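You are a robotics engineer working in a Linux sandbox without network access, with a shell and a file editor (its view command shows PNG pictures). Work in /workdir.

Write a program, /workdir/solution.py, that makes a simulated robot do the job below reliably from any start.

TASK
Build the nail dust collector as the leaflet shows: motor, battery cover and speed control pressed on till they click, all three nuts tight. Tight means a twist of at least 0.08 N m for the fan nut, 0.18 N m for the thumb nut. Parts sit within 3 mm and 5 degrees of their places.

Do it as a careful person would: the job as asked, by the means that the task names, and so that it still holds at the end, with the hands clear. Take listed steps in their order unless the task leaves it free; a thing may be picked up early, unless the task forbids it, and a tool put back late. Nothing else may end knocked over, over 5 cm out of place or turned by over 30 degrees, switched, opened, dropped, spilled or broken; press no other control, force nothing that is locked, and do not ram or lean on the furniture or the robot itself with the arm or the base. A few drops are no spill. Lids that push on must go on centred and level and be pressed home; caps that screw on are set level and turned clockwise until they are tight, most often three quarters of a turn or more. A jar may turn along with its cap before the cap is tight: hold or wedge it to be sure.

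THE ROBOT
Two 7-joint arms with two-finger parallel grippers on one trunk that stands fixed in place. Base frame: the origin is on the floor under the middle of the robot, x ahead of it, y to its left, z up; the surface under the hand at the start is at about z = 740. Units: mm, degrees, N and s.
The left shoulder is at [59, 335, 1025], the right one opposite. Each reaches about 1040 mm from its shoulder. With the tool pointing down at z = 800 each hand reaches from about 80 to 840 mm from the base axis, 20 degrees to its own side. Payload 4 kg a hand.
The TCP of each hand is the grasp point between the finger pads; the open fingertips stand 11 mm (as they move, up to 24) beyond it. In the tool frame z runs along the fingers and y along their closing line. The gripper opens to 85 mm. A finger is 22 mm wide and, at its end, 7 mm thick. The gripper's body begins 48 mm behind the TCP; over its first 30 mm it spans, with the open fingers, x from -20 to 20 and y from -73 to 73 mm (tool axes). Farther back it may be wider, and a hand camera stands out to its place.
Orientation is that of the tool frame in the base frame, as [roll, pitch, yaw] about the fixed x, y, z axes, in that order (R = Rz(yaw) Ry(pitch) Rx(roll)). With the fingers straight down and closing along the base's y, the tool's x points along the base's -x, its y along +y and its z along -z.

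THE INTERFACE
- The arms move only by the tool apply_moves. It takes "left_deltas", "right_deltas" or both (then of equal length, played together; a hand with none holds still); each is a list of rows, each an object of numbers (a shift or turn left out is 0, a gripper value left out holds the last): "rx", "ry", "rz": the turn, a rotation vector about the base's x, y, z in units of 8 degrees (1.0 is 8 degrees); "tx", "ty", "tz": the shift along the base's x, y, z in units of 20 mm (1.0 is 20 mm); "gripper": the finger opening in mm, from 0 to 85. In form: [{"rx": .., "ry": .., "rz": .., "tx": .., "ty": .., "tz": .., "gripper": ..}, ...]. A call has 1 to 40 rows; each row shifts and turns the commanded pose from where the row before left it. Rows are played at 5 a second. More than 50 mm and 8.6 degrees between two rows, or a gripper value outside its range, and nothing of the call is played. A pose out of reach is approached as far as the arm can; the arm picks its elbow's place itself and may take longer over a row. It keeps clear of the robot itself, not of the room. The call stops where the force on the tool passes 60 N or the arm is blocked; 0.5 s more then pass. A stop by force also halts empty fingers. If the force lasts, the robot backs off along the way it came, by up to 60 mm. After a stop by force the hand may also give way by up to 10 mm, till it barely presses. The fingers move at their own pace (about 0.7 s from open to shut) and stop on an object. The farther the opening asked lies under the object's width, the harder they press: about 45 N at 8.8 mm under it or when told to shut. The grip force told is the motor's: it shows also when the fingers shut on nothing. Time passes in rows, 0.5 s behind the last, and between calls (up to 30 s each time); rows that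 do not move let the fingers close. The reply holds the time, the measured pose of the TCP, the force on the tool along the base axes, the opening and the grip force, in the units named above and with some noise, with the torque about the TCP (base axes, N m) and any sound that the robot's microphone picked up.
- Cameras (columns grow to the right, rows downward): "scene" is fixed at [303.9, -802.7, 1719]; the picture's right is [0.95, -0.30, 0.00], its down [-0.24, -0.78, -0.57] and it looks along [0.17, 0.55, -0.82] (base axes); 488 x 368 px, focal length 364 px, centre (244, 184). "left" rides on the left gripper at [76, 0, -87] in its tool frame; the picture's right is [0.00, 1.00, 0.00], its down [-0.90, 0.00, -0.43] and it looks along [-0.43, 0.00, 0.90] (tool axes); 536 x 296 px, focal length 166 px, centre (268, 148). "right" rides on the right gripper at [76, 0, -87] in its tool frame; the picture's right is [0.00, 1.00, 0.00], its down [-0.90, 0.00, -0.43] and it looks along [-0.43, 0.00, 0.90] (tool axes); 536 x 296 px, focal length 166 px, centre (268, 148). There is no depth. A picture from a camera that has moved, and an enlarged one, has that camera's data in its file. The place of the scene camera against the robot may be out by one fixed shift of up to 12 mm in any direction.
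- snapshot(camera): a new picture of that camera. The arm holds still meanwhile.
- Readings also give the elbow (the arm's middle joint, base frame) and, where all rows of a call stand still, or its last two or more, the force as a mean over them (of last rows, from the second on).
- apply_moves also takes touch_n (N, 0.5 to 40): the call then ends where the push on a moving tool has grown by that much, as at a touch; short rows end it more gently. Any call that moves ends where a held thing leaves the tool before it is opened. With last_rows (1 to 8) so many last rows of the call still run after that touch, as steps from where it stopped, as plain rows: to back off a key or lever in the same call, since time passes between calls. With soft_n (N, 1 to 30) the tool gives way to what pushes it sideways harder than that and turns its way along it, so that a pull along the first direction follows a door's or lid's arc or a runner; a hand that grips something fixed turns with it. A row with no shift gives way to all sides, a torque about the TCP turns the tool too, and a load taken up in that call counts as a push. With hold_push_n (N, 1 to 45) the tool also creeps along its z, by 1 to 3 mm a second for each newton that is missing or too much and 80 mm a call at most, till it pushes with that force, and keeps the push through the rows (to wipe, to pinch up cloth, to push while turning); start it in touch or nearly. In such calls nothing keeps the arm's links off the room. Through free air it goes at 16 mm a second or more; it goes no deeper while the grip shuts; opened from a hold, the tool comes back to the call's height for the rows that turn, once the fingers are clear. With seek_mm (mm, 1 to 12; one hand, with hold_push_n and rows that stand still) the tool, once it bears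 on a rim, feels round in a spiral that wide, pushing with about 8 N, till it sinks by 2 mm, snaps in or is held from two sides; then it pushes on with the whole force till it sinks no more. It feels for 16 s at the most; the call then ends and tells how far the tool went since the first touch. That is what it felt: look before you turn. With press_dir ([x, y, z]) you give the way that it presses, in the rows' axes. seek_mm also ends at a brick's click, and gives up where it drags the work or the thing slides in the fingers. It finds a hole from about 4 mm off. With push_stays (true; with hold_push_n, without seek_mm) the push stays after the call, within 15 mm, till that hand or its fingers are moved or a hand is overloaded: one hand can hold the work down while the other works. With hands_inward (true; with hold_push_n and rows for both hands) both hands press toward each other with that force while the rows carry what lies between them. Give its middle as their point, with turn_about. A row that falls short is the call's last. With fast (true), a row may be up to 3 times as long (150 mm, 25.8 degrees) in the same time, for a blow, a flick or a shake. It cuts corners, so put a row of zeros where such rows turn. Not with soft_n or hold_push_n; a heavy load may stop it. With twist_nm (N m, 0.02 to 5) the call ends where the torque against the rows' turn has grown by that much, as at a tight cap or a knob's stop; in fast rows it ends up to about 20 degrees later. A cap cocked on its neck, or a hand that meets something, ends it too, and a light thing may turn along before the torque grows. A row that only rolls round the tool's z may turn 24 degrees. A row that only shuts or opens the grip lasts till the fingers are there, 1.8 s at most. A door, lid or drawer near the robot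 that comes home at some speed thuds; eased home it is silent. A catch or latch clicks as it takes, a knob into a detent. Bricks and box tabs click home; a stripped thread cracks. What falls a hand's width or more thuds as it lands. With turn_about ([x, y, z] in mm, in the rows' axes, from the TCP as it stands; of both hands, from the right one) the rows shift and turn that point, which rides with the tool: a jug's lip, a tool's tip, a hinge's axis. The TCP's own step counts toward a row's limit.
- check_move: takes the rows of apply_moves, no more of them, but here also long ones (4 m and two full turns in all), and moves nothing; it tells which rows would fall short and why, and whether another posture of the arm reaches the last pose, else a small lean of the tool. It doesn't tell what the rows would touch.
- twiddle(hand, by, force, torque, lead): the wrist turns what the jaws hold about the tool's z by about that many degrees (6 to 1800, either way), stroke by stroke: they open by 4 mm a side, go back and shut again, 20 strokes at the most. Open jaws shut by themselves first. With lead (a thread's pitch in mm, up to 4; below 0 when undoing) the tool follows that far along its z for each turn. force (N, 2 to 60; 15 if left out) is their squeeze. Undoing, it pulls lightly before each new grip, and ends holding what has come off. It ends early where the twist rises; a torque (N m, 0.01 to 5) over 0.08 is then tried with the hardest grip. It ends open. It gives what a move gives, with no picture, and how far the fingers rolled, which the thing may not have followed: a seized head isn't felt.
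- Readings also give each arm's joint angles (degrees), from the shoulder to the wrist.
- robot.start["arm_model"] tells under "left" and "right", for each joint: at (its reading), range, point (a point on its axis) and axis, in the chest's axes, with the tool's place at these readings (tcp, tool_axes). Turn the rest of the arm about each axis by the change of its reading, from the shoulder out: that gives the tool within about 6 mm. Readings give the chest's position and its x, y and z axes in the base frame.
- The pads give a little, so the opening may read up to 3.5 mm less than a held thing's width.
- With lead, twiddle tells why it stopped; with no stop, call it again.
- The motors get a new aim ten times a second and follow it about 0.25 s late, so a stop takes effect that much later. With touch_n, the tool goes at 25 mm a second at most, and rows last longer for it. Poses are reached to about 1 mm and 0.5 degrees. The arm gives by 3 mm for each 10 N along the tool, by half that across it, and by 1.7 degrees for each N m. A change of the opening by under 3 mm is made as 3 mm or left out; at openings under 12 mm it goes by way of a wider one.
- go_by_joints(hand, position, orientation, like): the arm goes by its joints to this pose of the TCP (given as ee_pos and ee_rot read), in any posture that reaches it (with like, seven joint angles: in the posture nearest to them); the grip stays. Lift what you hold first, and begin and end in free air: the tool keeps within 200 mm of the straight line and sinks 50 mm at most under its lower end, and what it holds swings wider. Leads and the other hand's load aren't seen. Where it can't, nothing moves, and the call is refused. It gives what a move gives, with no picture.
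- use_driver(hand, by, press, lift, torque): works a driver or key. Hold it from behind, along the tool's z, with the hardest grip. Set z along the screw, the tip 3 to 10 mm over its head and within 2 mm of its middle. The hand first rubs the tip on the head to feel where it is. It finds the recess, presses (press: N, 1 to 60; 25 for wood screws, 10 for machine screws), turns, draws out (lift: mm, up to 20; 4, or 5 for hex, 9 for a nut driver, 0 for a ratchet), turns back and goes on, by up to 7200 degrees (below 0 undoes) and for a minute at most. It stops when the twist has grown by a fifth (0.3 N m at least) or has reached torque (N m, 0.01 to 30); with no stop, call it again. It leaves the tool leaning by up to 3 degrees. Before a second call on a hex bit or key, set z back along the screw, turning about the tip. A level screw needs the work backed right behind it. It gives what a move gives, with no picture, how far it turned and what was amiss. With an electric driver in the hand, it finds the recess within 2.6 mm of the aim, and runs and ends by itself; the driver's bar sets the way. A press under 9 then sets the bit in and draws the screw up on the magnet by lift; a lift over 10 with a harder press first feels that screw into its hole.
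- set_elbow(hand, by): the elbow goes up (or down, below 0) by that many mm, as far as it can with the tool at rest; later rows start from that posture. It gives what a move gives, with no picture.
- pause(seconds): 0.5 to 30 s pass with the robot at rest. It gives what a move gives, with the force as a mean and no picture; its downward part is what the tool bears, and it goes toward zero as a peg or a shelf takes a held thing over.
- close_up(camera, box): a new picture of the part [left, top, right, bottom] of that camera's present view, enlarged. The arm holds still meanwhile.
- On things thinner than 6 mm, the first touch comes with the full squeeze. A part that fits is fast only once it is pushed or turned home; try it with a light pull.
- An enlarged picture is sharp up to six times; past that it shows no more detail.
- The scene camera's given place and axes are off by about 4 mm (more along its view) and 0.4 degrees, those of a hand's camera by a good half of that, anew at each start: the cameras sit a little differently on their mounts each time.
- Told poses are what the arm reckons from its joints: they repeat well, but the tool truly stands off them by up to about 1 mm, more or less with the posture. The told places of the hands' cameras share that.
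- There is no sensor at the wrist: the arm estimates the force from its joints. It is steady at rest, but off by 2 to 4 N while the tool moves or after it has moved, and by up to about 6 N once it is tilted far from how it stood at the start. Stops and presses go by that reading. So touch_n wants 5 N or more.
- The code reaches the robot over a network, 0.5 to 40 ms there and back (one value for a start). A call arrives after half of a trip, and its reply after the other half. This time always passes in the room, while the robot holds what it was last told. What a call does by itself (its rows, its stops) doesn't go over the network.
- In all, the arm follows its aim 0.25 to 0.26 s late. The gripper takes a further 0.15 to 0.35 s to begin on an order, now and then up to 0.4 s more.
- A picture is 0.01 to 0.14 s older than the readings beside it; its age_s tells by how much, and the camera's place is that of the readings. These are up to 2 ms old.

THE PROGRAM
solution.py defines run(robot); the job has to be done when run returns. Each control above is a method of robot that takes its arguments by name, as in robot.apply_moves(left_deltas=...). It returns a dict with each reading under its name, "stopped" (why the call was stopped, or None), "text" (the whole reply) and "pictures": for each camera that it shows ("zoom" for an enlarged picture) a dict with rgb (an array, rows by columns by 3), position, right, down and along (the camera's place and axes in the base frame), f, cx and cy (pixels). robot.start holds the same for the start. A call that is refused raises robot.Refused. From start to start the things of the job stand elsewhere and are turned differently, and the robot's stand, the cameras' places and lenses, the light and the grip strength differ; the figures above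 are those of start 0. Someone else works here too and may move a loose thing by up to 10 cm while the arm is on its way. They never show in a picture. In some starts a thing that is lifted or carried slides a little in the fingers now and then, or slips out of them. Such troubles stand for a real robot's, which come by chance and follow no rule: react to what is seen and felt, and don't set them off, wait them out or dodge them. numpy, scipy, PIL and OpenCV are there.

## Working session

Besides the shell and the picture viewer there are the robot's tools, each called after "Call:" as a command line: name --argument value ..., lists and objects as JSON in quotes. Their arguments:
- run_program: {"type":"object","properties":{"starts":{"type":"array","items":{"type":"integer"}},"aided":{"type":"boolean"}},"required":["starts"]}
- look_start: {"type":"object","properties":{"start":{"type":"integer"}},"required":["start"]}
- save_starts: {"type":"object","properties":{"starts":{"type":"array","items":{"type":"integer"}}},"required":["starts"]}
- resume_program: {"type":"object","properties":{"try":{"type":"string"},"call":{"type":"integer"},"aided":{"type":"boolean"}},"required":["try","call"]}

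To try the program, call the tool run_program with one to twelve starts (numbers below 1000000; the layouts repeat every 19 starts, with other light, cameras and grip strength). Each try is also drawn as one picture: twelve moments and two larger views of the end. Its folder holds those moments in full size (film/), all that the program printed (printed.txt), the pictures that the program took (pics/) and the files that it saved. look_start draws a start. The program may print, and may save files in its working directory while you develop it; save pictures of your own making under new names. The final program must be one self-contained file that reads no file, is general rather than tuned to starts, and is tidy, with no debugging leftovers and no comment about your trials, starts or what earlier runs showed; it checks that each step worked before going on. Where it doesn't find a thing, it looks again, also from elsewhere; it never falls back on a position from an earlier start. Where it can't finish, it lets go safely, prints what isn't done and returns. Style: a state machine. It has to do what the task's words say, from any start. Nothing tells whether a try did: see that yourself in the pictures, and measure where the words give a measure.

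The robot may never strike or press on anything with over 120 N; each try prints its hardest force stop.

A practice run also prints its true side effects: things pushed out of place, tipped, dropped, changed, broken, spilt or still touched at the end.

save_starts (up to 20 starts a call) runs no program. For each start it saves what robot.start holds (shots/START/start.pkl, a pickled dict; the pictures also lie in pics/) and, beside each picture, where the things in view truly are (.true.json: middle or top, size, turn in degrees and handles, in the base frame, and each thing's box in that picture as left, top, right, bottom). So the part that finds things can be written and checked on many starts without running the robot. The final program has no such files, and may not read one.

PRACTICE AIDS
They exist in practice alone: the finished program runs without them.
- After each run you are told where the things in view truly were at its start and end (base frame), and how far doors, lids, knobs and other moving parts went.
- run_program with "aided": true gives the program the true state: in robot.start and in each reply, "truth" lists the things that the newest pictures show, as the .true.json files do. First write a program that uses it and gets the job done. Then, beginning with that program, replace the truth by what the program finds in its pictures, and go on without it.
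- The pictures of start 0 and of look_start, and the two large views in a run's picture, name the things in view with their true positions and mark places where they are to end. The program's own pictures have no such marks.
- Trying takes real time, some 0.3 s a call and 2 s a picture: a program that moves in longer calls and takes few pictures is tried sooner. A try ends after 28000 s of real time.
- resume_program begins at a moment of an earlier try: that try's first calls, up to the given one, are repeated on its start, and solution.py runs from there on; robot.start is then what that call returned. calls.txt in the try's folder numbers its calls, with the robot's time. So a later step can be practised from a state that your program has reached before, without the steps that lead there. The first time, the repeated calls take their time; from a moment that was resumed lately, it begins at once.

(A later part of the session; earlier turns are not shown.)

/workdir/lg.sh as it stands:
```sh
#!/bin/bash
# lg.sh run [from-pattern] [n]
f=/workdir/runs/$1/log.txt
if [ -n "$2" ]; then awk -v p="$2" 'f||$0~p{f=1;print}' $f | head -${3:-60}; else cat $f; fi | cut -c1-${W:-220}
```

```bash
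cd /workdir && cat src/a_geometry.py; sed -n 1,404p src/b_shapes.py
```

```text
"""Builds the nail dust collector with two arms and their hand cameras.

Every thing on the table has a small solid model. The models are fitted to the
edges in the hand cameras' pictures, which tells where a part lies, how it sits
in the fingers and where the housing stands. A state machine takes the parts in
the leaflet's order through finding, grasping, placing, fastening and checking.
Units are mm, degrees, N and N m, in the robot's base frame.
"""

import enum
import functools
import itertools
import math
from dataclasses import dataclass

import cv2
import numpy as np
from scipy.spatial import ConvexHull
from scipy.spatial.transform import Rotation

HANDS = ("left", "right")
UP = np.array([0.0, 0.0, 1.0])
TABLE = 740.0


# ----------------------------------------------------------------------------
# Geometry
# ----------------------------------------------------------------------------

def vec(*values):
    return np.array(values, float)


def norm(v):
    return float(np.linalg.norm(v))


def unit(v):
    return v / np.maximum(np.linalg.norm(v, axis=-1, keepdims=True), 1e-9)


def wrap(angle, period=360.0):
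    """The equivalent angle nearest to zero."""
    return (angle + period / 2) % period - period / 2


def rot_z(degrees):
    c, s = math.cos(math.radians(degrees)), math.sin(math.radians(degrees))
    return np.array([[c, -s, 0.0], [s, c, 0.0], [0.0, 0.0, 1.0]])


def rot_y(degrees):
    c, s = math.cos(math.radians(degrees)), math.sin(math.radians(degrees))
    return np.array([[c, 0.0, s], [0.0, 1.0, 0.0], [-s, 0.0, c]])


def from_rotvec(degrees):
    return Rotation.from_rotvec(degrees, degrees=True).as_matrix()


def to_rotvec(matrix):
    return Rotation.from_matrix(matrix).as_rotvec(degrees=True)


def orthonormal(matrix):
    """The rotation nearest to a matrix."""
    u, _, vt = np.linalg.svd(matrix)
    return u @ vt


def heading(v):
    return math.degrees(math.atan2(v[1], v[0]))


def tool_down(yaw, lean=0.0):
    """Tool axes with the camera on the side `yaw`; a lean lifts that side."""
    return rot_z(yaw) @ np.diag([1.0, -1.0, -1.0]) @ rot_y(lean)


class Pose:
    """A rigid transform."""

    def __init__(self, p=(0.0, 0.0, 0.0), R=None):
        self.p = np.array(p, float)
        self.R = np.eye(3) if R is None else np.array(R, float)

    def __matmul__(self, other):
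        return Pose(self.p + self.R @ other.p, self.R @ other.R)

    def __call__(self, points):
        return np.asarray(points, float) @ self.R.T + self.p

    def inverse(self):
        return Pose(-self.R.T @ self.p, self.R.T)

    def shifted(self, by):
        return Pose(self.p + by, self.R)

    def raised(self, by):
        return self.shifted(UP * by)

    def at_height(self, z):
        return self.raised(z - self.p[2])

    @property
    def yaw(self):
        return heading(self.R[:, 0])

    @property
    def tilt(self):
        return math.degrees(math.acos(np.clip(self.R[2, 2], -1, 1)))


def upright(x, y, z, yaw=0.0):
    return Pose((x, y, z), rot_z(yaw))


class Kinematics:
    """Closed-form postures of one arm, close enough to choose among them."""

    def __init__(self, start, hand):
        model = start["arm_model"][hand]
        points = np.array(model["point"], float)
        self.shoulder = vec(*points[0][:2], points[1][2]) + start["chest position"]
        self.upper = norm(points[3] - points[1])
        self.fore = norm(points[5] - points[3])
        self.hand = norm(np.array(model["tcp"]) - points[5])
        self.limits = np.array(model["range"], float)
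        self.side = -float(np.sign(model["axis"][0][2]))

    def tool(self, q):
        """The tool's pose at these joint angles."""
        s = self.side
        upper = rot_z(-s * q[0]) @ rot_y(q[1]) @ rot_z(s * q[2])
        fore = upper @ rot_y(q[3])
        R = fore @ rot_z(s * q[4]) @ rot_y(q[5]) @ rot_z(s * q[6] + 180)
        return Pose(self.shoulder + upper[:, 2] * self.upper + fore[:, 2] * self.fore + R[:, 2] * self.hand, R)

    def postures(self, tool, third_joint=0.0):
        """Elbow-up joint angles for this pose that keep off the joints' ends and the other arm."""
        wrist = tool.p - self.hand * tool.R[:, 2]
        other = self.shoulder * vec(1, -1, 1)
        if min(norm((point - other)[:2]) for point in (wrist, tool.p)) < 340:
            return
        wrist = wrist - self.shoulder
        cosine = (wrist @ wrist - self.upper ** 2 - self.fore ** 2) / (2 * self.upper * self.fore)
        elbow, s = math.degrees(math.acos(np.clip(cosine, -1, 1))), self.side
        if not 19 < elbow < self.limits[3, 1] - 1:
            return
        for swivel in s * third_joint + vec(0, 20, -20, 40, -40):
            v = rot_z(swivel) @ (vec(0, 0, self.upper) + rot_y(elbow) @ vec(0, 0, self.fore))
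            ahead = wrist[0] ** 2 + wrist[1] ** 2 - v[1] ** 2
            if ahead <= 0:
                continue
            lift = heading((wrist[2], math.sqrt(ahead))) - heading((v[2], v[0]))
            swing = heading(wrist) - heading((math.sqrt(ahead), v[1]))
            m = (rot_z(swing) @ rot_y(lift) @ rot_z(swivel) @ rot_y(elbow)).T @ tool.R
            bend = math.degrees(math.acos(np.clip(m[2, 2], -1, 1)))
            twist, roll = heading(m[:, 2]), heading((-m[2, 0], m[2, 1])) - 180
            for flip in (0, 180):
                q = wrap(vec(-s * swing, lift, s * swivel, elbow, s * twist + flip,
                             -bend if flip else bend, s * roll + flip))
                if abs(q[4]) < 125 and np.all(np.abs(q) < self.limits[:, 1] - (8, 8, 8, 0, 8, 4, 10)):
                    yield q

    def reaches(self, tool):
        return next(self.postures(tool), None) is not None

    def nearest(self, tool, q, third_joint=0.0):
        """The posture for this pose that takes the least wrist motion from q."""
        return min(self.postures(tool, third_joint), default=None,
                   key=lambda other: norm((other - q)[4:6]) + 3 * abs(other[2] - third_joint))

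    def path(self, start, end, splits=3):
        """Postures up to `end` between which the tool keeps near a straight line."""
        tools = [self.tool(q) for q in np.linspace(start, end, 9)]
        points = np.array([tool.p for tool in tools])
        chord = np.linspace(points[0], points[-1], 25)
        stray = np.linalg.norm(points[:, None] - chord, axis=2).min(1).max()
        if splits and (stray > 90 or points[:, 2].min() < chord[:, 2].min() - 12):
            halfway, pose = (start + end) / 2, self.within_reach(Pose(chord[12], tools[4].R))
            middle = self.nearest(pose, halfway, halfway[2]) if pose else None
            if middle is not None:
                return self.path(start, middle, splits - 1) + self.path(middle, end, splits - 1)
        return [end]

    def within_reach(self, tool, pivot=None):
        """The pose, leaned about the TCP or a pivot as far as it takes, or None."""
        pivot = tool.p if pivot is None else pivot
        axis = rot_z(self.azimuth(tool.p)) @ vec(0, -1, 0)
        for lean in sorted(range(48, -49, -4), key=abs):
            turn = from_rotvec(axis * lean)
            leaned = Pose(pivot + turn @ (tool.p - pivot), turn @ tool.R)
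            if self.reaches(leaned):
                return leaned
        return None

    def azimuth(self, point):
        return heading(np.asarray(point)[:2] - self.shoulder[:2])


# ----------------------------------------------------------------------------
# Solid models
# ----------------------------------------------------------------------------

def spaced(a, b, spacing):
    """Evenly spaced points between a and b, the ends left out."""
    count = max(1, round(norm(b - a) / spacing))
    return a + (b - a) * ((np.arange(count) + 0.5) / count)[:, None]


def ring(radius, count, centre=(0.0, 0.0)):
    angles = np.arange(count) * 2 * np.pi / count
    return np.column_stack([np.cos(angles), np.sin(angles)]) * radius + centre


def rectangle(half_x, half_y, centre=(0.0, 0.0)):
    return vec((1, 1), (-1, 1), (-1, -1), (1, -1)) * (half_x, half_y) + centre


def level(outline, z):
    return np.column_stack([outline, np.full(len(outline), z)])


class Shape:
    """Convex blocks, which collide and hide things, and the edges a camera sees.

    An edge point with a radius stands for the outline of a rounded surface,
    which lies that far beside it as seen from the camera.
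    """

    def __init__(self, spacing=2.5):
        self.spacing = spacing
        self.blocks, self.opaque, self.opaque_corners = [], [], []
        self.cloud = np.zeros((0, 3))
        self.edges = np.zeros((0, 7))

    def block(self, *layers, opaque=True):
        """The convex solid through these outlines, given with their heights."""
        outlines = [level(outline, z) for outline, z in layers]
        corners = np.vstack(outlines)
        self.blocks.append(np.unique(ConvexHull(corners).equations.round(5), axis=0))
        if opaque:
            self.opaque.append(self.blocks[-1])
            self.opaque_corners.append(corners)
        rims = [pair for o in outlines for pair in zip(o, np.roll(o, 1, 0))]
        posts = [pair for a, b in zip(outlines, outlines[1:]) for pair in zip(a, b)]
        between = [spaced(a, b, 8) for a, b in rims + posts if norm(b - a) > 8]
        self.cloud = np.vstack([self.cloud, corners, *between])
        return self

    def prism(self, outline, bottom, top, opaque=True):
        return self.block((outline, bottom), (outline, top), opaque=opaque)

    def _add_edges(self, points, tangents, radius):
        tangents = np.broadcast_to(tangents, points.shape)
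        rows = np.column_stack([points, tangents, np.full(len(points), radius)])
        self.edges = np.vstack([self.edges, rows])
        return self

    def line(self, a, b, radius=0.0):
        a, b = vec(*a), vec(*b)
        for side in {radius, -radius}:
            self._add_edges(spaced(a, b, self.spacing), unit(b - a), side)
        return self

    def loop(self, outline, z, corner=1.0, radius=0.0):
        """The sides of a level polygon, short of its rounded corners."""
        points = level(outline, z)
        for a, b in zip(points, np.roll(points, -1, 0)):
            inset = unit(b - a) * corner
            self.line(a + inset, b - inset, radius)
        return self

    def circle(self, radius, z, centre=(0.0, 0.0)):
        count = max(14, round(2 * np.pi * radius / self.spacing))
        tangents = level(ring(1, count), 0) @ rot_z(90).T
        return self._add_edges(level(ring(radius, count, centre), z), tangents, 0.0)

    def cylinder(self, radius, bottom, top, centre=(0.0, 0.0)):
        """A round block with the outlines of its sides."""
        self.prism(ring(radius, 16, centre), bottom, top)
        return self.line((*centre, bottom + 1), (*centre, top - 1), radius)

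    def radius(self):
        return float(np.linalg.norm(self.cloud, axis=1).max())

    def middle(self):
        return (self.cloud.min(0) + self.cloud.max(0)) / 2 * UP

    def distance(self, points):
        """How far the points are from the solid at least."""
        return np.min([(points @ b[:, :3].T + b[:, 3]).max(1) for b in self.blocks], 0)

    def hides(self, points, eye, grow):
        """Whether the solid, grown by that much, lies between points and eye."""
        hidden = np.zeros(len(points), bool)
        for planes in self.opaque:
            near = points @ planes[:, :3].T + planes[:, 3] - grow
            far = planes[:, :3] @ eye + planes[:, 3] - grow
            with np.errstate(divide="ignore", invalid="ignore"):
                crossing = near / (near - far)
            enter = np.where(near > 0, np.where(far > 0, 2.0, crossing), 0.0).max(1)
            leave = np.where((near <= 0) & (far > 0), crossing, 1.0).min(1)
            hidden |= enter < leave
        return hidden


@dataclass(eq=False)
class Body:
    """A shape at a pose."""
    shape: Shape
    pose: Pose

    @property
    def cloud(self):
        return self.pose(self.shape.cloud)

    @property
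    def middle(self):
        return self.pose(self.shape.middle)

    @property
    def frame(self):
        """Level axes in its middle."""
        return Pose(self.middle)

    def could_hide(self, points, eye):
        rays, middle = points - eye, self.pose.p - eye
        along = np.clip(rays @ middle / np.sum(rays * rays, 1), 0, 1)
        return np.linalg.norm(rays * along[:, None] - middle, axis=1).min() < self.shape.radius + 2

    @property
    def bottom(self):
        return float(self.cloud[:, 2].min())

    @property
    def top(self):
        return float(self.cloud[:, 2].max())

    def hides(self, points, eye, grow):
        local = self.pose.inverse()
        return self.shape.hides(local(points), local(eye), grow)

    def gap(self, others, enough=25.0):
        """The least distance to these bodies, counted up to `enough`."""
        cloud, gap = self.cloud, enough
        for other in others:
            near = cloud[np.linalg.norm(cloud - other.pose.p, axis=1) < other.shape.radius + gap]
            if len(near):
                gap = min(gap, other.shape.distance(other.pose.inverse()(near)).min(),
                          self.shape.distance(self.pose.inverse()(other.cloud)).min())
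        return float(gap)


def fingertip(opening):
    """How far the fingertips stand beyond the TCP; they swing on a linkage."""
    sideways = 37.6 - (85 - opening) / 2
    return 11 + 13 * (math.sqrt(57.15 ** 2 - sideways ** 2) - 43.04) / 14.1


@functools.lru_cache(maxsize=None)
def hand_shape(opening):
    """The gripper with its camera and wrist, in the tool frame."""
    shape, tip, half = Shape(), fingertip(opening), opening / 2
    for side in (1, -1):
        def section(half_x, inner, outer):
            return rectangle(half_x, (outer - inner) / 2, (0, side * (half + (inner + outer) / 2)))
        shape.block((section(11, 0, 7), tip), (section(11, 0, 14), tip - 35))
        shape.block((section(14, 0, 14), tip - 35), (section(19, 0, 32), tip - 45),
                    (section(19, 0, 32), -48))
    shape.prism(rectangle(20, 61 + opening / 7), -78, -48)
    shape.prism(ring(46, 8), -310, -78)
    return shape.prism(rectangle(33, 28, (70, 0)), -130, -86, opaque=False)


def housing_shape():
    """Origin under the chamber's middle, x to the back, the deck toward -y."""
    shape = Shape(5.0)
    for side in (1, -1):
        shape.prism(rectangle(3.2, 86, (side * 71.8, 0)), 0, 83)
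        shape.prism(rectangle(75, 8.1, (0, side * 77.9)), 0, 83)
        shape.prism(ring(2.7, 6, (0, side * 78)), 83, 96.5).circle(2.2, 96.5, (0, side * 78))
        shape.prism(ring(3, 6, (-102, side * 50)), 52, 62.5).circle(2.8, 62.5, (-102, side * 50))
    shape.prism(rectangle(75, 86), 0, 6)
    shape.prism(rectangle(75, 35, (0, -121)), 0, 42)
    shape.prism(rectangle(25, 86, (-100, 0)), 0, 52)
    shape.prism(rectangle(37.3, 13.25, (24, -124)), 42, 48)
    shape.loop(rectangle(75, 86), 82.6, 8).loop(rectangle(68.6, 69.8), 82.6, 4)
    shape.line((-66, -156, 41.6), (66, -156, 41.6))
    shape.line((-125, -77, 51.6), (-125, 77, 51.6))
    for side in (1, -1):
        shape.line((side * 75, -147, 41.6), (side * 75, -94, 41.6))
        shape.line((-116, side * 86, 51.6), (-83, side * 86, 51.6))
    shape.loop(rectangle(37.3, 13.25, (24, -124)), 47.6, 3)
    for x in (0, 24, 48):
        shape.circle(9.4, 47.4, (x, -124))
    return shape


def motor_shape():
    shape = Shape().cylinder(18, 0, 18).cylinder(2.8, 18, 43)
    return shape.circle(18, 1).circle(17.4, 18).circle(13.9, 18).circle(2.8, 42.6)


def fan_shape():
    shape = Shape().cylinder(14.8, 0, 16.8)
    for blade in range(7):
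        corners = vec((22, 6.2, 7), (52.6, 14.3, 7.3), (52.9, -16.2, 0.9), (22, -8.7, 0.5))
        corners = corners @ rot_z(blade * 360 / 7).T
        shape.block((corners[:2, :2], 7.3), (corners[:2, :2], 6), (corners[2:, :2], 0), (corners[2:, :2], 1.3))
        for a, b in zip(corners, corners[1:]):
            shape.line(a, b)
    return shape.circle(14.8, 16.8).circle(4.3, 16.8)


def nut_shape(height, collar):
    shape = Shape(2.0).cylinder(12.5, collar, height)
    if collar:
        shape.prism(ring(6.8, 16), 0, collar).circle(6.8, 0)
    return shape.circle(12.35, height).circle(3.5, height).circle(12.5, collar + 0.2).circle(3.5, 0)


def battery_shape():
    return Shape().cylinder(9, 0, 64).circle(9, 63).circle(7, 63.9).circle(9, 0.9)


def box_shape(half_x, half_y, height):
    outline = rectangle(half_x, half_y)
    return Shape(3.0).prism(outline, 0, height).loop(outline, height, 4).loop(outline, 0, 4)


def cover_shape():
    return box_shape(41, 17, 33).loop(rectangle(38, 14), 0, 2)


def knob_shape():
    return Shape(2.0).cylinder(12, 0, 16.4).circle(11.3, 16.4).circle(12, 0.2).circle(3.5, 0)


def filter_shape():
    frame, tab = rectangle(34, 67.5), rectangle(15.8, 3)
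    shape = Shape(4.0).prism(frame, 0, 13.5).prism(tab, 13.5, 24.5)
    for side in (1, -1):
        shape.loop(rectangle(31, 30.7, (0, side * 33.7)), 13.5, 2)
    return shape.loop(frame, 13.5, 3).loop(frame, 0.2, 3).loop(rectangle(31, 64.5), 0, 2).loop(tab, 24.5)


def grille_shape():
    plate, tab = rectangle(86, 75), rectangle(15.8, 3)
    shape = Shape(4.0).prism(plate, 0, 2.9).prism(tab, 2.9, 15.2).loop(plate, 2.9, 8).loop(tab, 15.2)
    return shape.circle(3.4, 2.9, (78, 0)).circle(3.4, 2.9, (-78, 0))


def pad_shape():
    shape = Shape(3.0).block((rectangle(75, 22), 0), (rectangle(75, 22), 15),
                             (rectangle(72, 19), 25), (rectangle(63, 10), 31))
    shape.line((-62, 0, 15), (62, 0, 15), 22.2)
    for side in (1, -1):
        shape.line((side * 53, -10, 15), (side * 53, 10, 15), 22.2)
    return shape.loop(rectangle(75, 22), 1.5, 12)


def rack_shape():
    shape = box_shape(58, 20, 21.8)
    for x in (-38, 0, 38):
        shape.circle(10, 21.8, (x, 0))
    return shape


def leaflet_shape():
    """The slope of the leaflet's board, origin at the middle of its lower edge."""
    shape = Shape(6.0).block((rectangle(97, 210, (97, 0)), 0), (rectangle(5, 210, (189, 0)), 265))
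    for side in (1, -1):
        shape.line((0, side * 210, 1), (62, side * 210, 90))
    return shape.line((0, -210, 1), (0, 210, 1))


@dataclass(eq=False)
class Kind:
    """A sort of thing, with its colours and the range of turns that have to be told apart.

    The fingers close on its `width` along its y axis, `tips` above its foot.
    For a part that does not stand free there are `more_holds`, each a width,
    the axes of the closing line and the point between the fingers.
    """
    name: str
    shape: Shape
    colours: set
    turn: float = 180.0
    width: float = 0.0
    tips: float = 0.0
    more_holds: tuple = ()

    @property
    def holds(self):
        return (self.width, ALONG_Y, (0, 0, self.tips + 6)), *self.more_holds

    @property
    def round(self):
        return self.turn < 180

    @property
    def attitudes(self):
        """The ways in which it is likely to rest on the table."""
        return (np.eye(3), rot_y(90)) if self in (MOTOR, BATTERY) else (np.eye(3),)

    @property
    def shoulder(self):
        """The opening of the fingers and the height at which their tips can press on it."""
        return {MOTOR: (14, 18), FAN: (14, 17), FAN_NUT: (8, 11)}.get(self, (0, self.shape.cloud[:, 2].max()))

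    @property
    def spins(self):
        """The turns about its axis in which it may be gripped or put in."""
        return range(0, 360, 15 if self.round else 180)

    @property
    def flip(self):
        """The half turn that stands it on its head."""
        return Pose(2 * self.shape.middle, rot_y(180))

    def moves_to_stand(self, R):
        """How many moves stand it up from that attitude, each a quarter turn about a level closing line."""
        lines = [axes[:, 1] for _, axes, _ in self.holds if axes is not ALONG_Z]
        if abs(R[2, 2]) > 0.7:
            return 0 if R[2, 2] > 0 else 2
        return 1 if self.round or any(abs(R[2] @ line) < 0.6 for line in lines) else 2


class Thing(Body):
    """A thing of some kind at a pose. One that may have fallen is in doubt till it has been examined."""

    def __init__(self, kind, pose):
        super().__init__(kind.shape, pose)
        self.kind = kind
        self.fallen = self.in_doubt = False

    def play(self, shift, turn):
        """Its freedom in level axes while it rests on a level surface."""
        return shift, shift, 0, 0, 0, turn if self.kind.turn or abs(self.pose.R[2, 2]) < 0.95 else 0


ALONG_X, ALONG_Y, ALONG_Z = rot_z(90), np.eye(3), rot_y(90) @ rot_z(90)

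HOUSING = Kind("housing", housing_shape(), {"grey"}, 360)
RACK = Kind("battery rack", rack_shape(), {"wood", "gold"})
LEAFLET = Kind("leaflet", leaflet_shape(), {"grey", "pink", "teal", "blue", "red", "gold"}, 50)
MOTOR = Kind("fan motor", motor_shape(), {"grey", "gold"}, 0, 36, 8,
             ((36, ALONG_Y, (0, 0, 5)), (18, ALONG_Z, (12, 0, 9)), (5.6, ALONG_Y, (0, 0, 32))))
FAN = Kind("fan wheel", fan_shape(), {"grey"}, 360 / 7, 30, 9)
FAN_NUT = Kind("fan nut", nut_shape(11, 0), {"red"}, 0, 25, 2.5,
               ((25, ALONG_Y, (0, 0, 2.5)), (11, ALONG_Z, (3, 0, 5.5))))
BATTERY = Kind("battery", battery_shape(), {"blue"}, 0, 18, 51,
               ((18, ALONG_Y, (0, 0, 38)), (18, ALONG_Y, (0, 0, 12)), (65, ALONG_Z, (0, 0, 32))))
COVER = Kind("battery cover", cover_shape(), {"pink"}, 180, 34, 15,
             ((34, ALONG_Y, (0, 0, 10)), (34, ALONG_Y, (27, 0, 16)), (33, ALONG_Z, (0, 10, 16.5))))
KNOB = Kind("speed control", knob_shape(), {"grey"}, 0, 24, 4,
            ((24, ALONG_Y, (0, 0, 5)), (16.4, ALONG_Z, (3, 0, 8.2))))
FILTER = Kind("filter", filter_shape(), {"teal"}, 180, 6, 15.5,
              ((68, ALONG_X, (0, 0, 8)), (68, ALONG_X, (0, 45, 8)), (13.5, ALONG_Z, (24, 35, 6.7))))
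GRILLE = Kind("grille", grille_shape(), {"grey"}, 180, 6, 5)
THUMB_NUT = Kind("thumb nut", nut_shape(11.6, 3), {"gold", "wood"}, 0, 25, 2.5,
                 ((25, ALONG_Y, (0, 0, 5)), (11.6, ALONG_Z, (3, 0, 5.8))))
PAD = Kind("wrist pad", pad_shape(), {"pink"}, 180, 43, 19,
           ((43, ALONG_Y, (0, 0, 12)), (43, ALONG_Y, (45, 0, 15)), (30, ALONG_Z, (0, 10, 15))))


@dataclass(eq=False)
class Step:
    """One part's place in the housing.

    Above that place its foot meets what guides it at `entry` and comes to
    `rest`. There it is let go, pressed till it clicks or screwed down. A part
    that `sinks` is let go above its place, where the fingers cannot follow it.
    """
    kind: Kind
    place: Pose
    entry: float
    rest: float = 0.0
    clicks: bool = False
    screws: bool = False
    sinks: bool = False


STEPS = (
    Step(MOTOR, upright(0, 0, 6), 6, 1.4, clicks=True),
    Step(FAN, upright(0, 0, 24), 26),
    Step(FAN_NUT, upright(0, 0, 41), 9, 6.5, screws=True),
    Step(BATTERY, upright(48, -124, 5), 43),
    Step(BATTERY, upright(24, -124, 5), 43),
    Step(BATTERY, upright(0, -124, 5), 43),
    Step(COVER, upright(24, -124, 42), 28, 5.5, clicks=True),
    Step(KNOB, upright(-47, -124, 42), 10, 1.3, clicks=True),
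    Step(FILTER, upright(0, 34.7, 56, 90), 27),
    Step(FILTER, upright(0, -34.7, 56, 90), 27),
    Step(GRILLE, upright(0, 0, 83, 90), 14),
    Step(THUMB_NUT, upright(0, 78, 86), 11, 6.4, screws=True),
    Step(THUMB_NUT, upright(0, -78, 86), 11, 6.4, screws=True),
    Step(PAD, upright(-101.5, 0, 52, 90), 17, 17, sinks=True),
)
```

```bash
cd /workdir && W=210 ./lg.sh 029_start32 "#484 " 62
```

```text
 835.0    #484 l apply 8r d(0.0 0.0 -18.5 rz0) {'touch_n': 7} -> [540.5 -16.8 812.5] yaw 108.2 ln 0.1 F [-1.2 -0.7 -2. ] Mz 0.17 w 25.6/40  STOP:stopped in row 6 (left hand): the force on the tool changed by as
 835.0 == SCREW 2 fan nut
 835.7    #485 l apply 1r d(-0.7 0.5 -2.5 rz0)  -> [540.4 -16.8 812.5] yaw 108.2 ln 0.2 F [-0.2 -1.1  0.6] Mz 0.17 w 25.6/40   
 840.5    #486 l apply 12r d(0.0 0.0 -0.8 rz-288) {'twist_nm': 0.45} -> [540.8 -16.3 812. ] yaw -179.7 ln 0.2 F [ 1.  -0.2  2. ] Mz 0.11 w 25.6/40   heard: pop 
 841.2    #487 l apply 1r d(0.7 -0.5 2.8 rz0)  -> [540.9 -16.3 812. ] yaw -179.7 ln 0.1 F [ 0.9 -0.9 -2.7] Mz 0.08 w 25.6/40   
 842.5    #488 l apply 2r d(0.0 0.0 0.0 rz0) g33  -> [540.9 -16.3 812. ] yaw -179.7 ln 0.1 F [ 1. -1. -3.] Mz 0.10 w 32.3/0   heard: snap 
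 843.6    #489 l apply 3r d(0.0 0.0 0.0 rz0)  -> [540.9 -16.3 812. ] yaw -179.7 ln 0.1 F [ 1.  -1.  -2.9] Mz 0.11 w 32.3/0   
 843.6   FIT  fan nut v95 sup 0.96 seen 0.74 d [-0.08, -0.07, 0.0] [0.0, 0.0, -0.0] at [540.1 -16.2 786.7] yaw 123.3 | truth-fit [-0.1, 0.2, -0.2] tilt 0 yaw -38.0 z [787.0, 798.0]
 847.3    #491 l apply 8r d(0.0 0.0 0.0 rz180)  -> [540.5 -16.  813. ] yaw 0.2 ln 0.1 F [ 0.1 -0.7 -0.1] Mz 0.00 w 32.3/0   
 849.1    #492 l apply 3r d(0.0 0.0 0.0 rz0)  -> [540.2 -16.7 811.8] yaw 0.2 ln 0.1 F [-0.1 -0.9 -0.3] Mz -0.02 w 32.3/0   
 849.1   FIT  fan nut v96 sup 0.97 seen 0.73 d [0.14, -0.32, 0.0] [0.0, 0.0, -0.0] at [540.4 -16.4 786.7] yaw 123.3 | truth-fit [-0.4, 0.4, -0.2] tilt 0 yaw -38.0 z [787.0, 798.0]
 849.1   AXIS [0.03, -0.19, 5.7]
 851.5    #494 l apply 5r d(0.0 0.0 0.0 rz108)  -> [540.2 -16.4 811.7] yaw 108.3 ln 0.2 F [ 0.1 -1.2 -0.1] Mz 0.05 w 32.3/0   
 852.2    #495 l apply 1r d(-0.5 -0.2 -0.3 rz0)  -> [540.4 -16.3 811.9] yaw 108.1 ln 0.1 F [ 0.  -1.2 -0.3] Mz 0.06 w 32.3/0   
 853.5    #496 l apply 2r d(0.0 0.0 0.0 rz0) g15  -> [540.6 -17.1 812.1] yaw 108.1 ln 0.2 F [ 1.1 -3.   2.9] Mz 0.06 w 25.6/42   
 854.2    #497 l apply 1r d(-0.7 0.5 -2.5 rz0)  -> [540.6 -17.1 812.1] yaw 108.1 ln 0.3 F [ 1.4 -2.4  5.6] Mz 0.06 w 25.6/42   
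 858.8    #498 l apply 12r d(0.0 0.0 -0.8 rz-288) {'twist_nm': 0.45} -> [540.8 -16.4 811.1] yaw -179.5 ln 0.2 F [ 0.3 -0.5  3.9] Mz -0.10 w 25.6/42   
 859.5    #499 l apply 1r d(0.7 -0.5 2.7 rz0)  -> [540.8 -16.4 811.1] yaw -179.9 ln 0.2 F [ 1.4 -0.7  0.7] Mz 0.00 w 25.2/42   
 860.9    #500 l apply 2r d(0.0 0.0 0.0 rz0) g33  -> [540.  -16.4 810.8] yaw -179.9 ln 0.2 F [-1.  -2.  -0.7] Mz 0.14 w 33.2/0   
 865.5    #501 l apply 12r d(0.0 0.0 0.0 rz288)  -> [540.  -17.4 811.3] yaw 108.3 ln 0.2 F [-0.3 -0.1  0.4] Mz -0.14 w 33.2/0   
 866.1    #502 l apply 1r d(-0.1 0.0 -0.2 rz0)  -> [540.  -17.  810.6] yaw 108.0 ln 0.1 F [-0.6  0.1  0.3] Mz -0.10 w 33.2/0   
 867.5    #503 l apply 2r d(0.0 0.0 0.0 rz0) g15  -> [540.4 -16.9 810.9] yaw 108.0 ln 0.1 F [1.  0.3 0.4] Mz -0.18 w 24.8/37   
 868.1    #504 l apply 1r d(-0.7 0.5 -2.5 rz0)  -> [540.4 -16.9 810.9] yaw 108.0 ln 0.2 F [1.2 0.3 4.9] Mz -0.19 w 24.8/38   
 874.8    #505 l apply 12r d(0.0 0.0 -0.8 rz-288) {'twist_nm': 0.45} -> [540.3 -16.8 810. ] yaw -179.8 ln 0.2 F [0.9 0.8 2.8] Mz 0.10 w 24.4/35   heard: pop 
 875.5    #506 l apply 1r d(0.6 -0.5 2.4 rz0)  -> [540.5 -16.9 810. ] yaw -179.8 ln 0.2 F [0.8 0.6 1.7] Mz 0.11 w 24.4/35   
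 876.8    #507 l apply 2r d(0.0 0.0 0.0 rz0) g33  -> [540.1 -16.8 808.8] yaw -179.8 ln 0.2 F [ 0.6  0.5 -1.1] Mz 0.08 w 33.2/0   heard: snap 
 881.6    #508 l apply 12r d(0.0 0.0 0.0 rz288)  -> [539.6 -17.2 808.7] yaw 108.4 ln 0.3 F [-1.2 -0.7 -1.1] Mz 0.09 w 33.2/0   
 882.3    #509 l apply 1r d(0.0 -0.0 0.1 rz0)  -> [539.7 -16.9 808.6] yaw 108.2 ln 0.3 F [-1.  -0.8 -1. ] Mz 0.09 w 33.2/0   
 883.8    #510 l apply 2r d(0.0 0.0 0.0 rz0) g15  -> [540.2 -16.8 808.8] yaw 108.2 ln 0.3 F [ 0.8 -0.5 -0.3] Mz 0.01 w 26.0/42   
 884.5    #511 l apply 1r d(-0.7 0.5 -2.5 rz0)  -> [540.2 -16.8 808.8] yaw 108.2 ln 0.4 F [ 1.4 -0.9  2.4] Mz 0.03 w 26.0/41   
 889.1    #512 l apply 12r d(0.0 0.0 -0.8 rz-288) {'twist_nm': 0.45} -> [540.5 -16.6 808.2] yaw -179.5 ln 0.5 F [ 1.7 -0.6  1.7] Mz 0.02 w 26.0/41   
 889.8    #513 l apply 1r d(0.4 -0.3 1.4 rz0)  -> [540.5 -16.6 808.2] yaw -179.5 ln 0.5 F [ 2.8  0.2 -0.6] Mz 0.02 w 26.0/41   
 891.1    #514 l apply 2r d(0.0 0.0 0.0 rz0) g33  -> [539.3 -17.  807.3] yaw -179.9 ln 0.1 F [-0.2 -0.5 -1.1] Mz -0.05 w 32.8/0   
 895.6    #515 l apply 12r d(0.0 0.0 0.0 rz288)  -> [539.7 -16.4 806.6] yaw 108.6 ln 0.3 F [-0.5 -0.9 -0.7] Mz 0.03 w 32.8/0   
 896.4    #516 l apply 1r d(0.3 -0.2 1.1 rz0)  -> [539.6 -16.8 807.4] yaw 108.4 ln 0.2 F [-0.4 -0.8 -1. ] Mz -0.06 w 32.8/0   
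 897.6    #517 l apply 2r d(0.0 0.0 0.0 rz0) g15  -> [539.9 -16.7 807.6] yaw 108.4 ln 0.2 F [ 0.7 -0.7 -0.8] Mz -0.06 w 25.2/40   
 898.4    #518 l apply 1r d(-0.7 0.5 -2.5 rz0)  -> [539.9 -16.7 807.6] yaw 108.4 ln 0.3 F [ 1.1 -1.   1.7] Mz -0.07 w 25.2/40   
 902.9    #519 l apply 12r d(0.0 0.0 -0.8 rz-288) {'twist_nm': 0.45} -> [540.1 -16.3 806.7] yaw -180.0 ln 0.4 F [0.9 1.3 2.4] Mz 0.07 w 24.8/38   
 903.6    #520 l apply 1r d(0.2 -0.1 0.7 rz0)  -> [540.1 -16.4 806.7] yaw -180.0 ln 0.5 F [0.7 1.2 2.5] Mz 0.03 w 24.8/39   
 904.9    #521 l apply 2r d(0.0 0.0 0.0 rz0) g33  -> [539.4 -16.9 804.5] yaw -179.6 ln 0.2 F [0.5 0.4 0.2] Mz 0.10 w 33.6/0   
 909.6    #522 l apply 12r d(0.0 0.0 0.0 rz288)  -> [539.4 -16.8 805.3] yaw 108.3 ln 0.1 F [ 0.7 -0.6 -2.9] Mz 0.01 w 33.6/0   
 910.3    #523 l apply 1r d(0.5 -0.3 1.8 rz0)  -> [539.4 -17.  806.4] yaw 108.3 ln 0.1 F [ 0.  -0.5 -2.6] Mz -0.02 w 33.6/0   
 911.8    #524 l apply 2r d(0.0 0.0 0.0 rz0) g15  -> [540.1 -16.9 806.6] yaw 108.2 ln 0.1 F [ 0.2 -0.3 -2.4] Mz 0.00 w 25.6/43   
 912.5    #525 l apply 1r d(-0.7 0.5 -2.5 rz0)  -> [540.1 -16.8 806.6] yaw 108.2 ln 0.3 F [ 1.5 -0.9  1. ] Mz -0.03 w 25.6/43   
 917.1    #526 l apply 12r d(0.0 0.0 -0.8 rz-288) {'twist_nm': 0.45} -> [540.2 -16.6 805.8] yaw -179.6 ln 0.1 F [ 0.1 -0.5  2.7] Mz 0.12 w 25.6/43   heard: pop 
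 917.8    #527 l apply 1r d(0.2 -0.1 0.6 rz0)  -> [540.1 -16.5 805.9] yaw -179.7 ln 0.2 F [-0.2 -0.7  1.9] Mz 0.15 w 25.6/43   
 919.1    #528 l apply 2r d(0.0 0.0 0.0 rz0) g33  -> [539.4 -16.3 803.7] yaw -179.8 ln 0.2 F [-0.6 -2.1 -0.8] Mz 0.23 w 33.2/0   
 923.8    #529 l apply 12r d(0.0 0.0 0.0 rz288)  -> [539.5 -16.8 803.6] yaw 108.4 ln 0.1 F [-0.1 -0.4  0. ] Mz -0.05 w 33.2/0   
 923.8 == RELEASE 2 fan nut
 924.5    #530 l apply 1r d(-0.6 0.4 -2.2 rz0)  -> [539.3 -16.1 801.5] yaw 108.3 ln 0.2 F [-0.2 -0.3 -0.2] Mz 0.06 w 33.2/0   
 925.5    #531 l apply 2r d(0.0 0.0 0.0 rz0) g31  -> [539.4 -16.  801.5] yaw 108.3 ln 0.2 F [ 0.1 -0.3 -0.6] Mz 0.02 w 31.2/2   
 926.7    #532 l apply 3r d(0.0 0.0 26.7 rz0)  -> [538.7 -15.8 827.8] yaw 108.3 ln 0.1 F [ 0.  -0.8 -2.6] Mz -0.19 w 31.2/3   
 926.7 == TAMP 2 fan nut
 928.0    #533 l apply 2r d(0.0 0.0 0.0 rz0) g8  -> [538.7 -15.8 827.4] yaw 108.3 ln 0.1 F [-0.2 -0.6 -1.8] Mz -0.20 w 31.2/44   
 930.1    #534 l apply 8r d(0.0 0.0 -18.6 rz0) {'touch_n': 6} -> [538.9 -16.  809.6] yaw 108.3 ln 0.1 F [-1.4 -0.4 -1.1] Mz 0.17 w 31.2/44   
 932.0    #535 l apply 7r d(0.0 0.0 0.0 rz0) {'hold_push_n': 20, 'press_dir': [-0.25404159857433434, 0.18348922310892096, -0.9496286491027328]} -> [538.6 -14.4 801.1] yaw 108.2 ln 1.2 F [ 4.2 -3.  18.5] Mz 0.14
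 933.9    #536 l apply 7r d(0.0 0.0 0.0 rz0) {'hold_push_n': 3, 'press_dir': [-0.2543901418089799, 0.18300569541335512, -0.9496286491027328]} -> [538.5 -14.6 801.1] yaw 108.3 ln 0.8 F [ 3.6 -2.3  1.5] Mz 0.13 w
 935.4    #537 l apply 5r d(0.0 0.0 40.5 rz0)  -> [536.5 -14.1 839.7] yaw 108.3 ln 0.3 F [ 0.4 -2.  -8.5] Mz -0.21 w 31.2/43   
 936.9    #538 l apply 2r d(0.0 0.0 0.0 rz0) g60  -> [536.4 -13.8 839.6] yaw 108.3 ln 0.2 F [-0.1 -2.2 -0.9] Mz -0.05 w 60.1/0   
 936.9 !! TROUBLE Trouble the fan nut did not go down
 936.9 == RECOVER 2 fan nut
 937.8    #539 l apply 2r d(0.0 0.0 0.0 rz0) g60  -> [536.4 -13.8 839.5] yaw 108.3 ln 0.2 F [-0.3 -2.2 -1. ] Mz -0.06 w 60.1/0   
```

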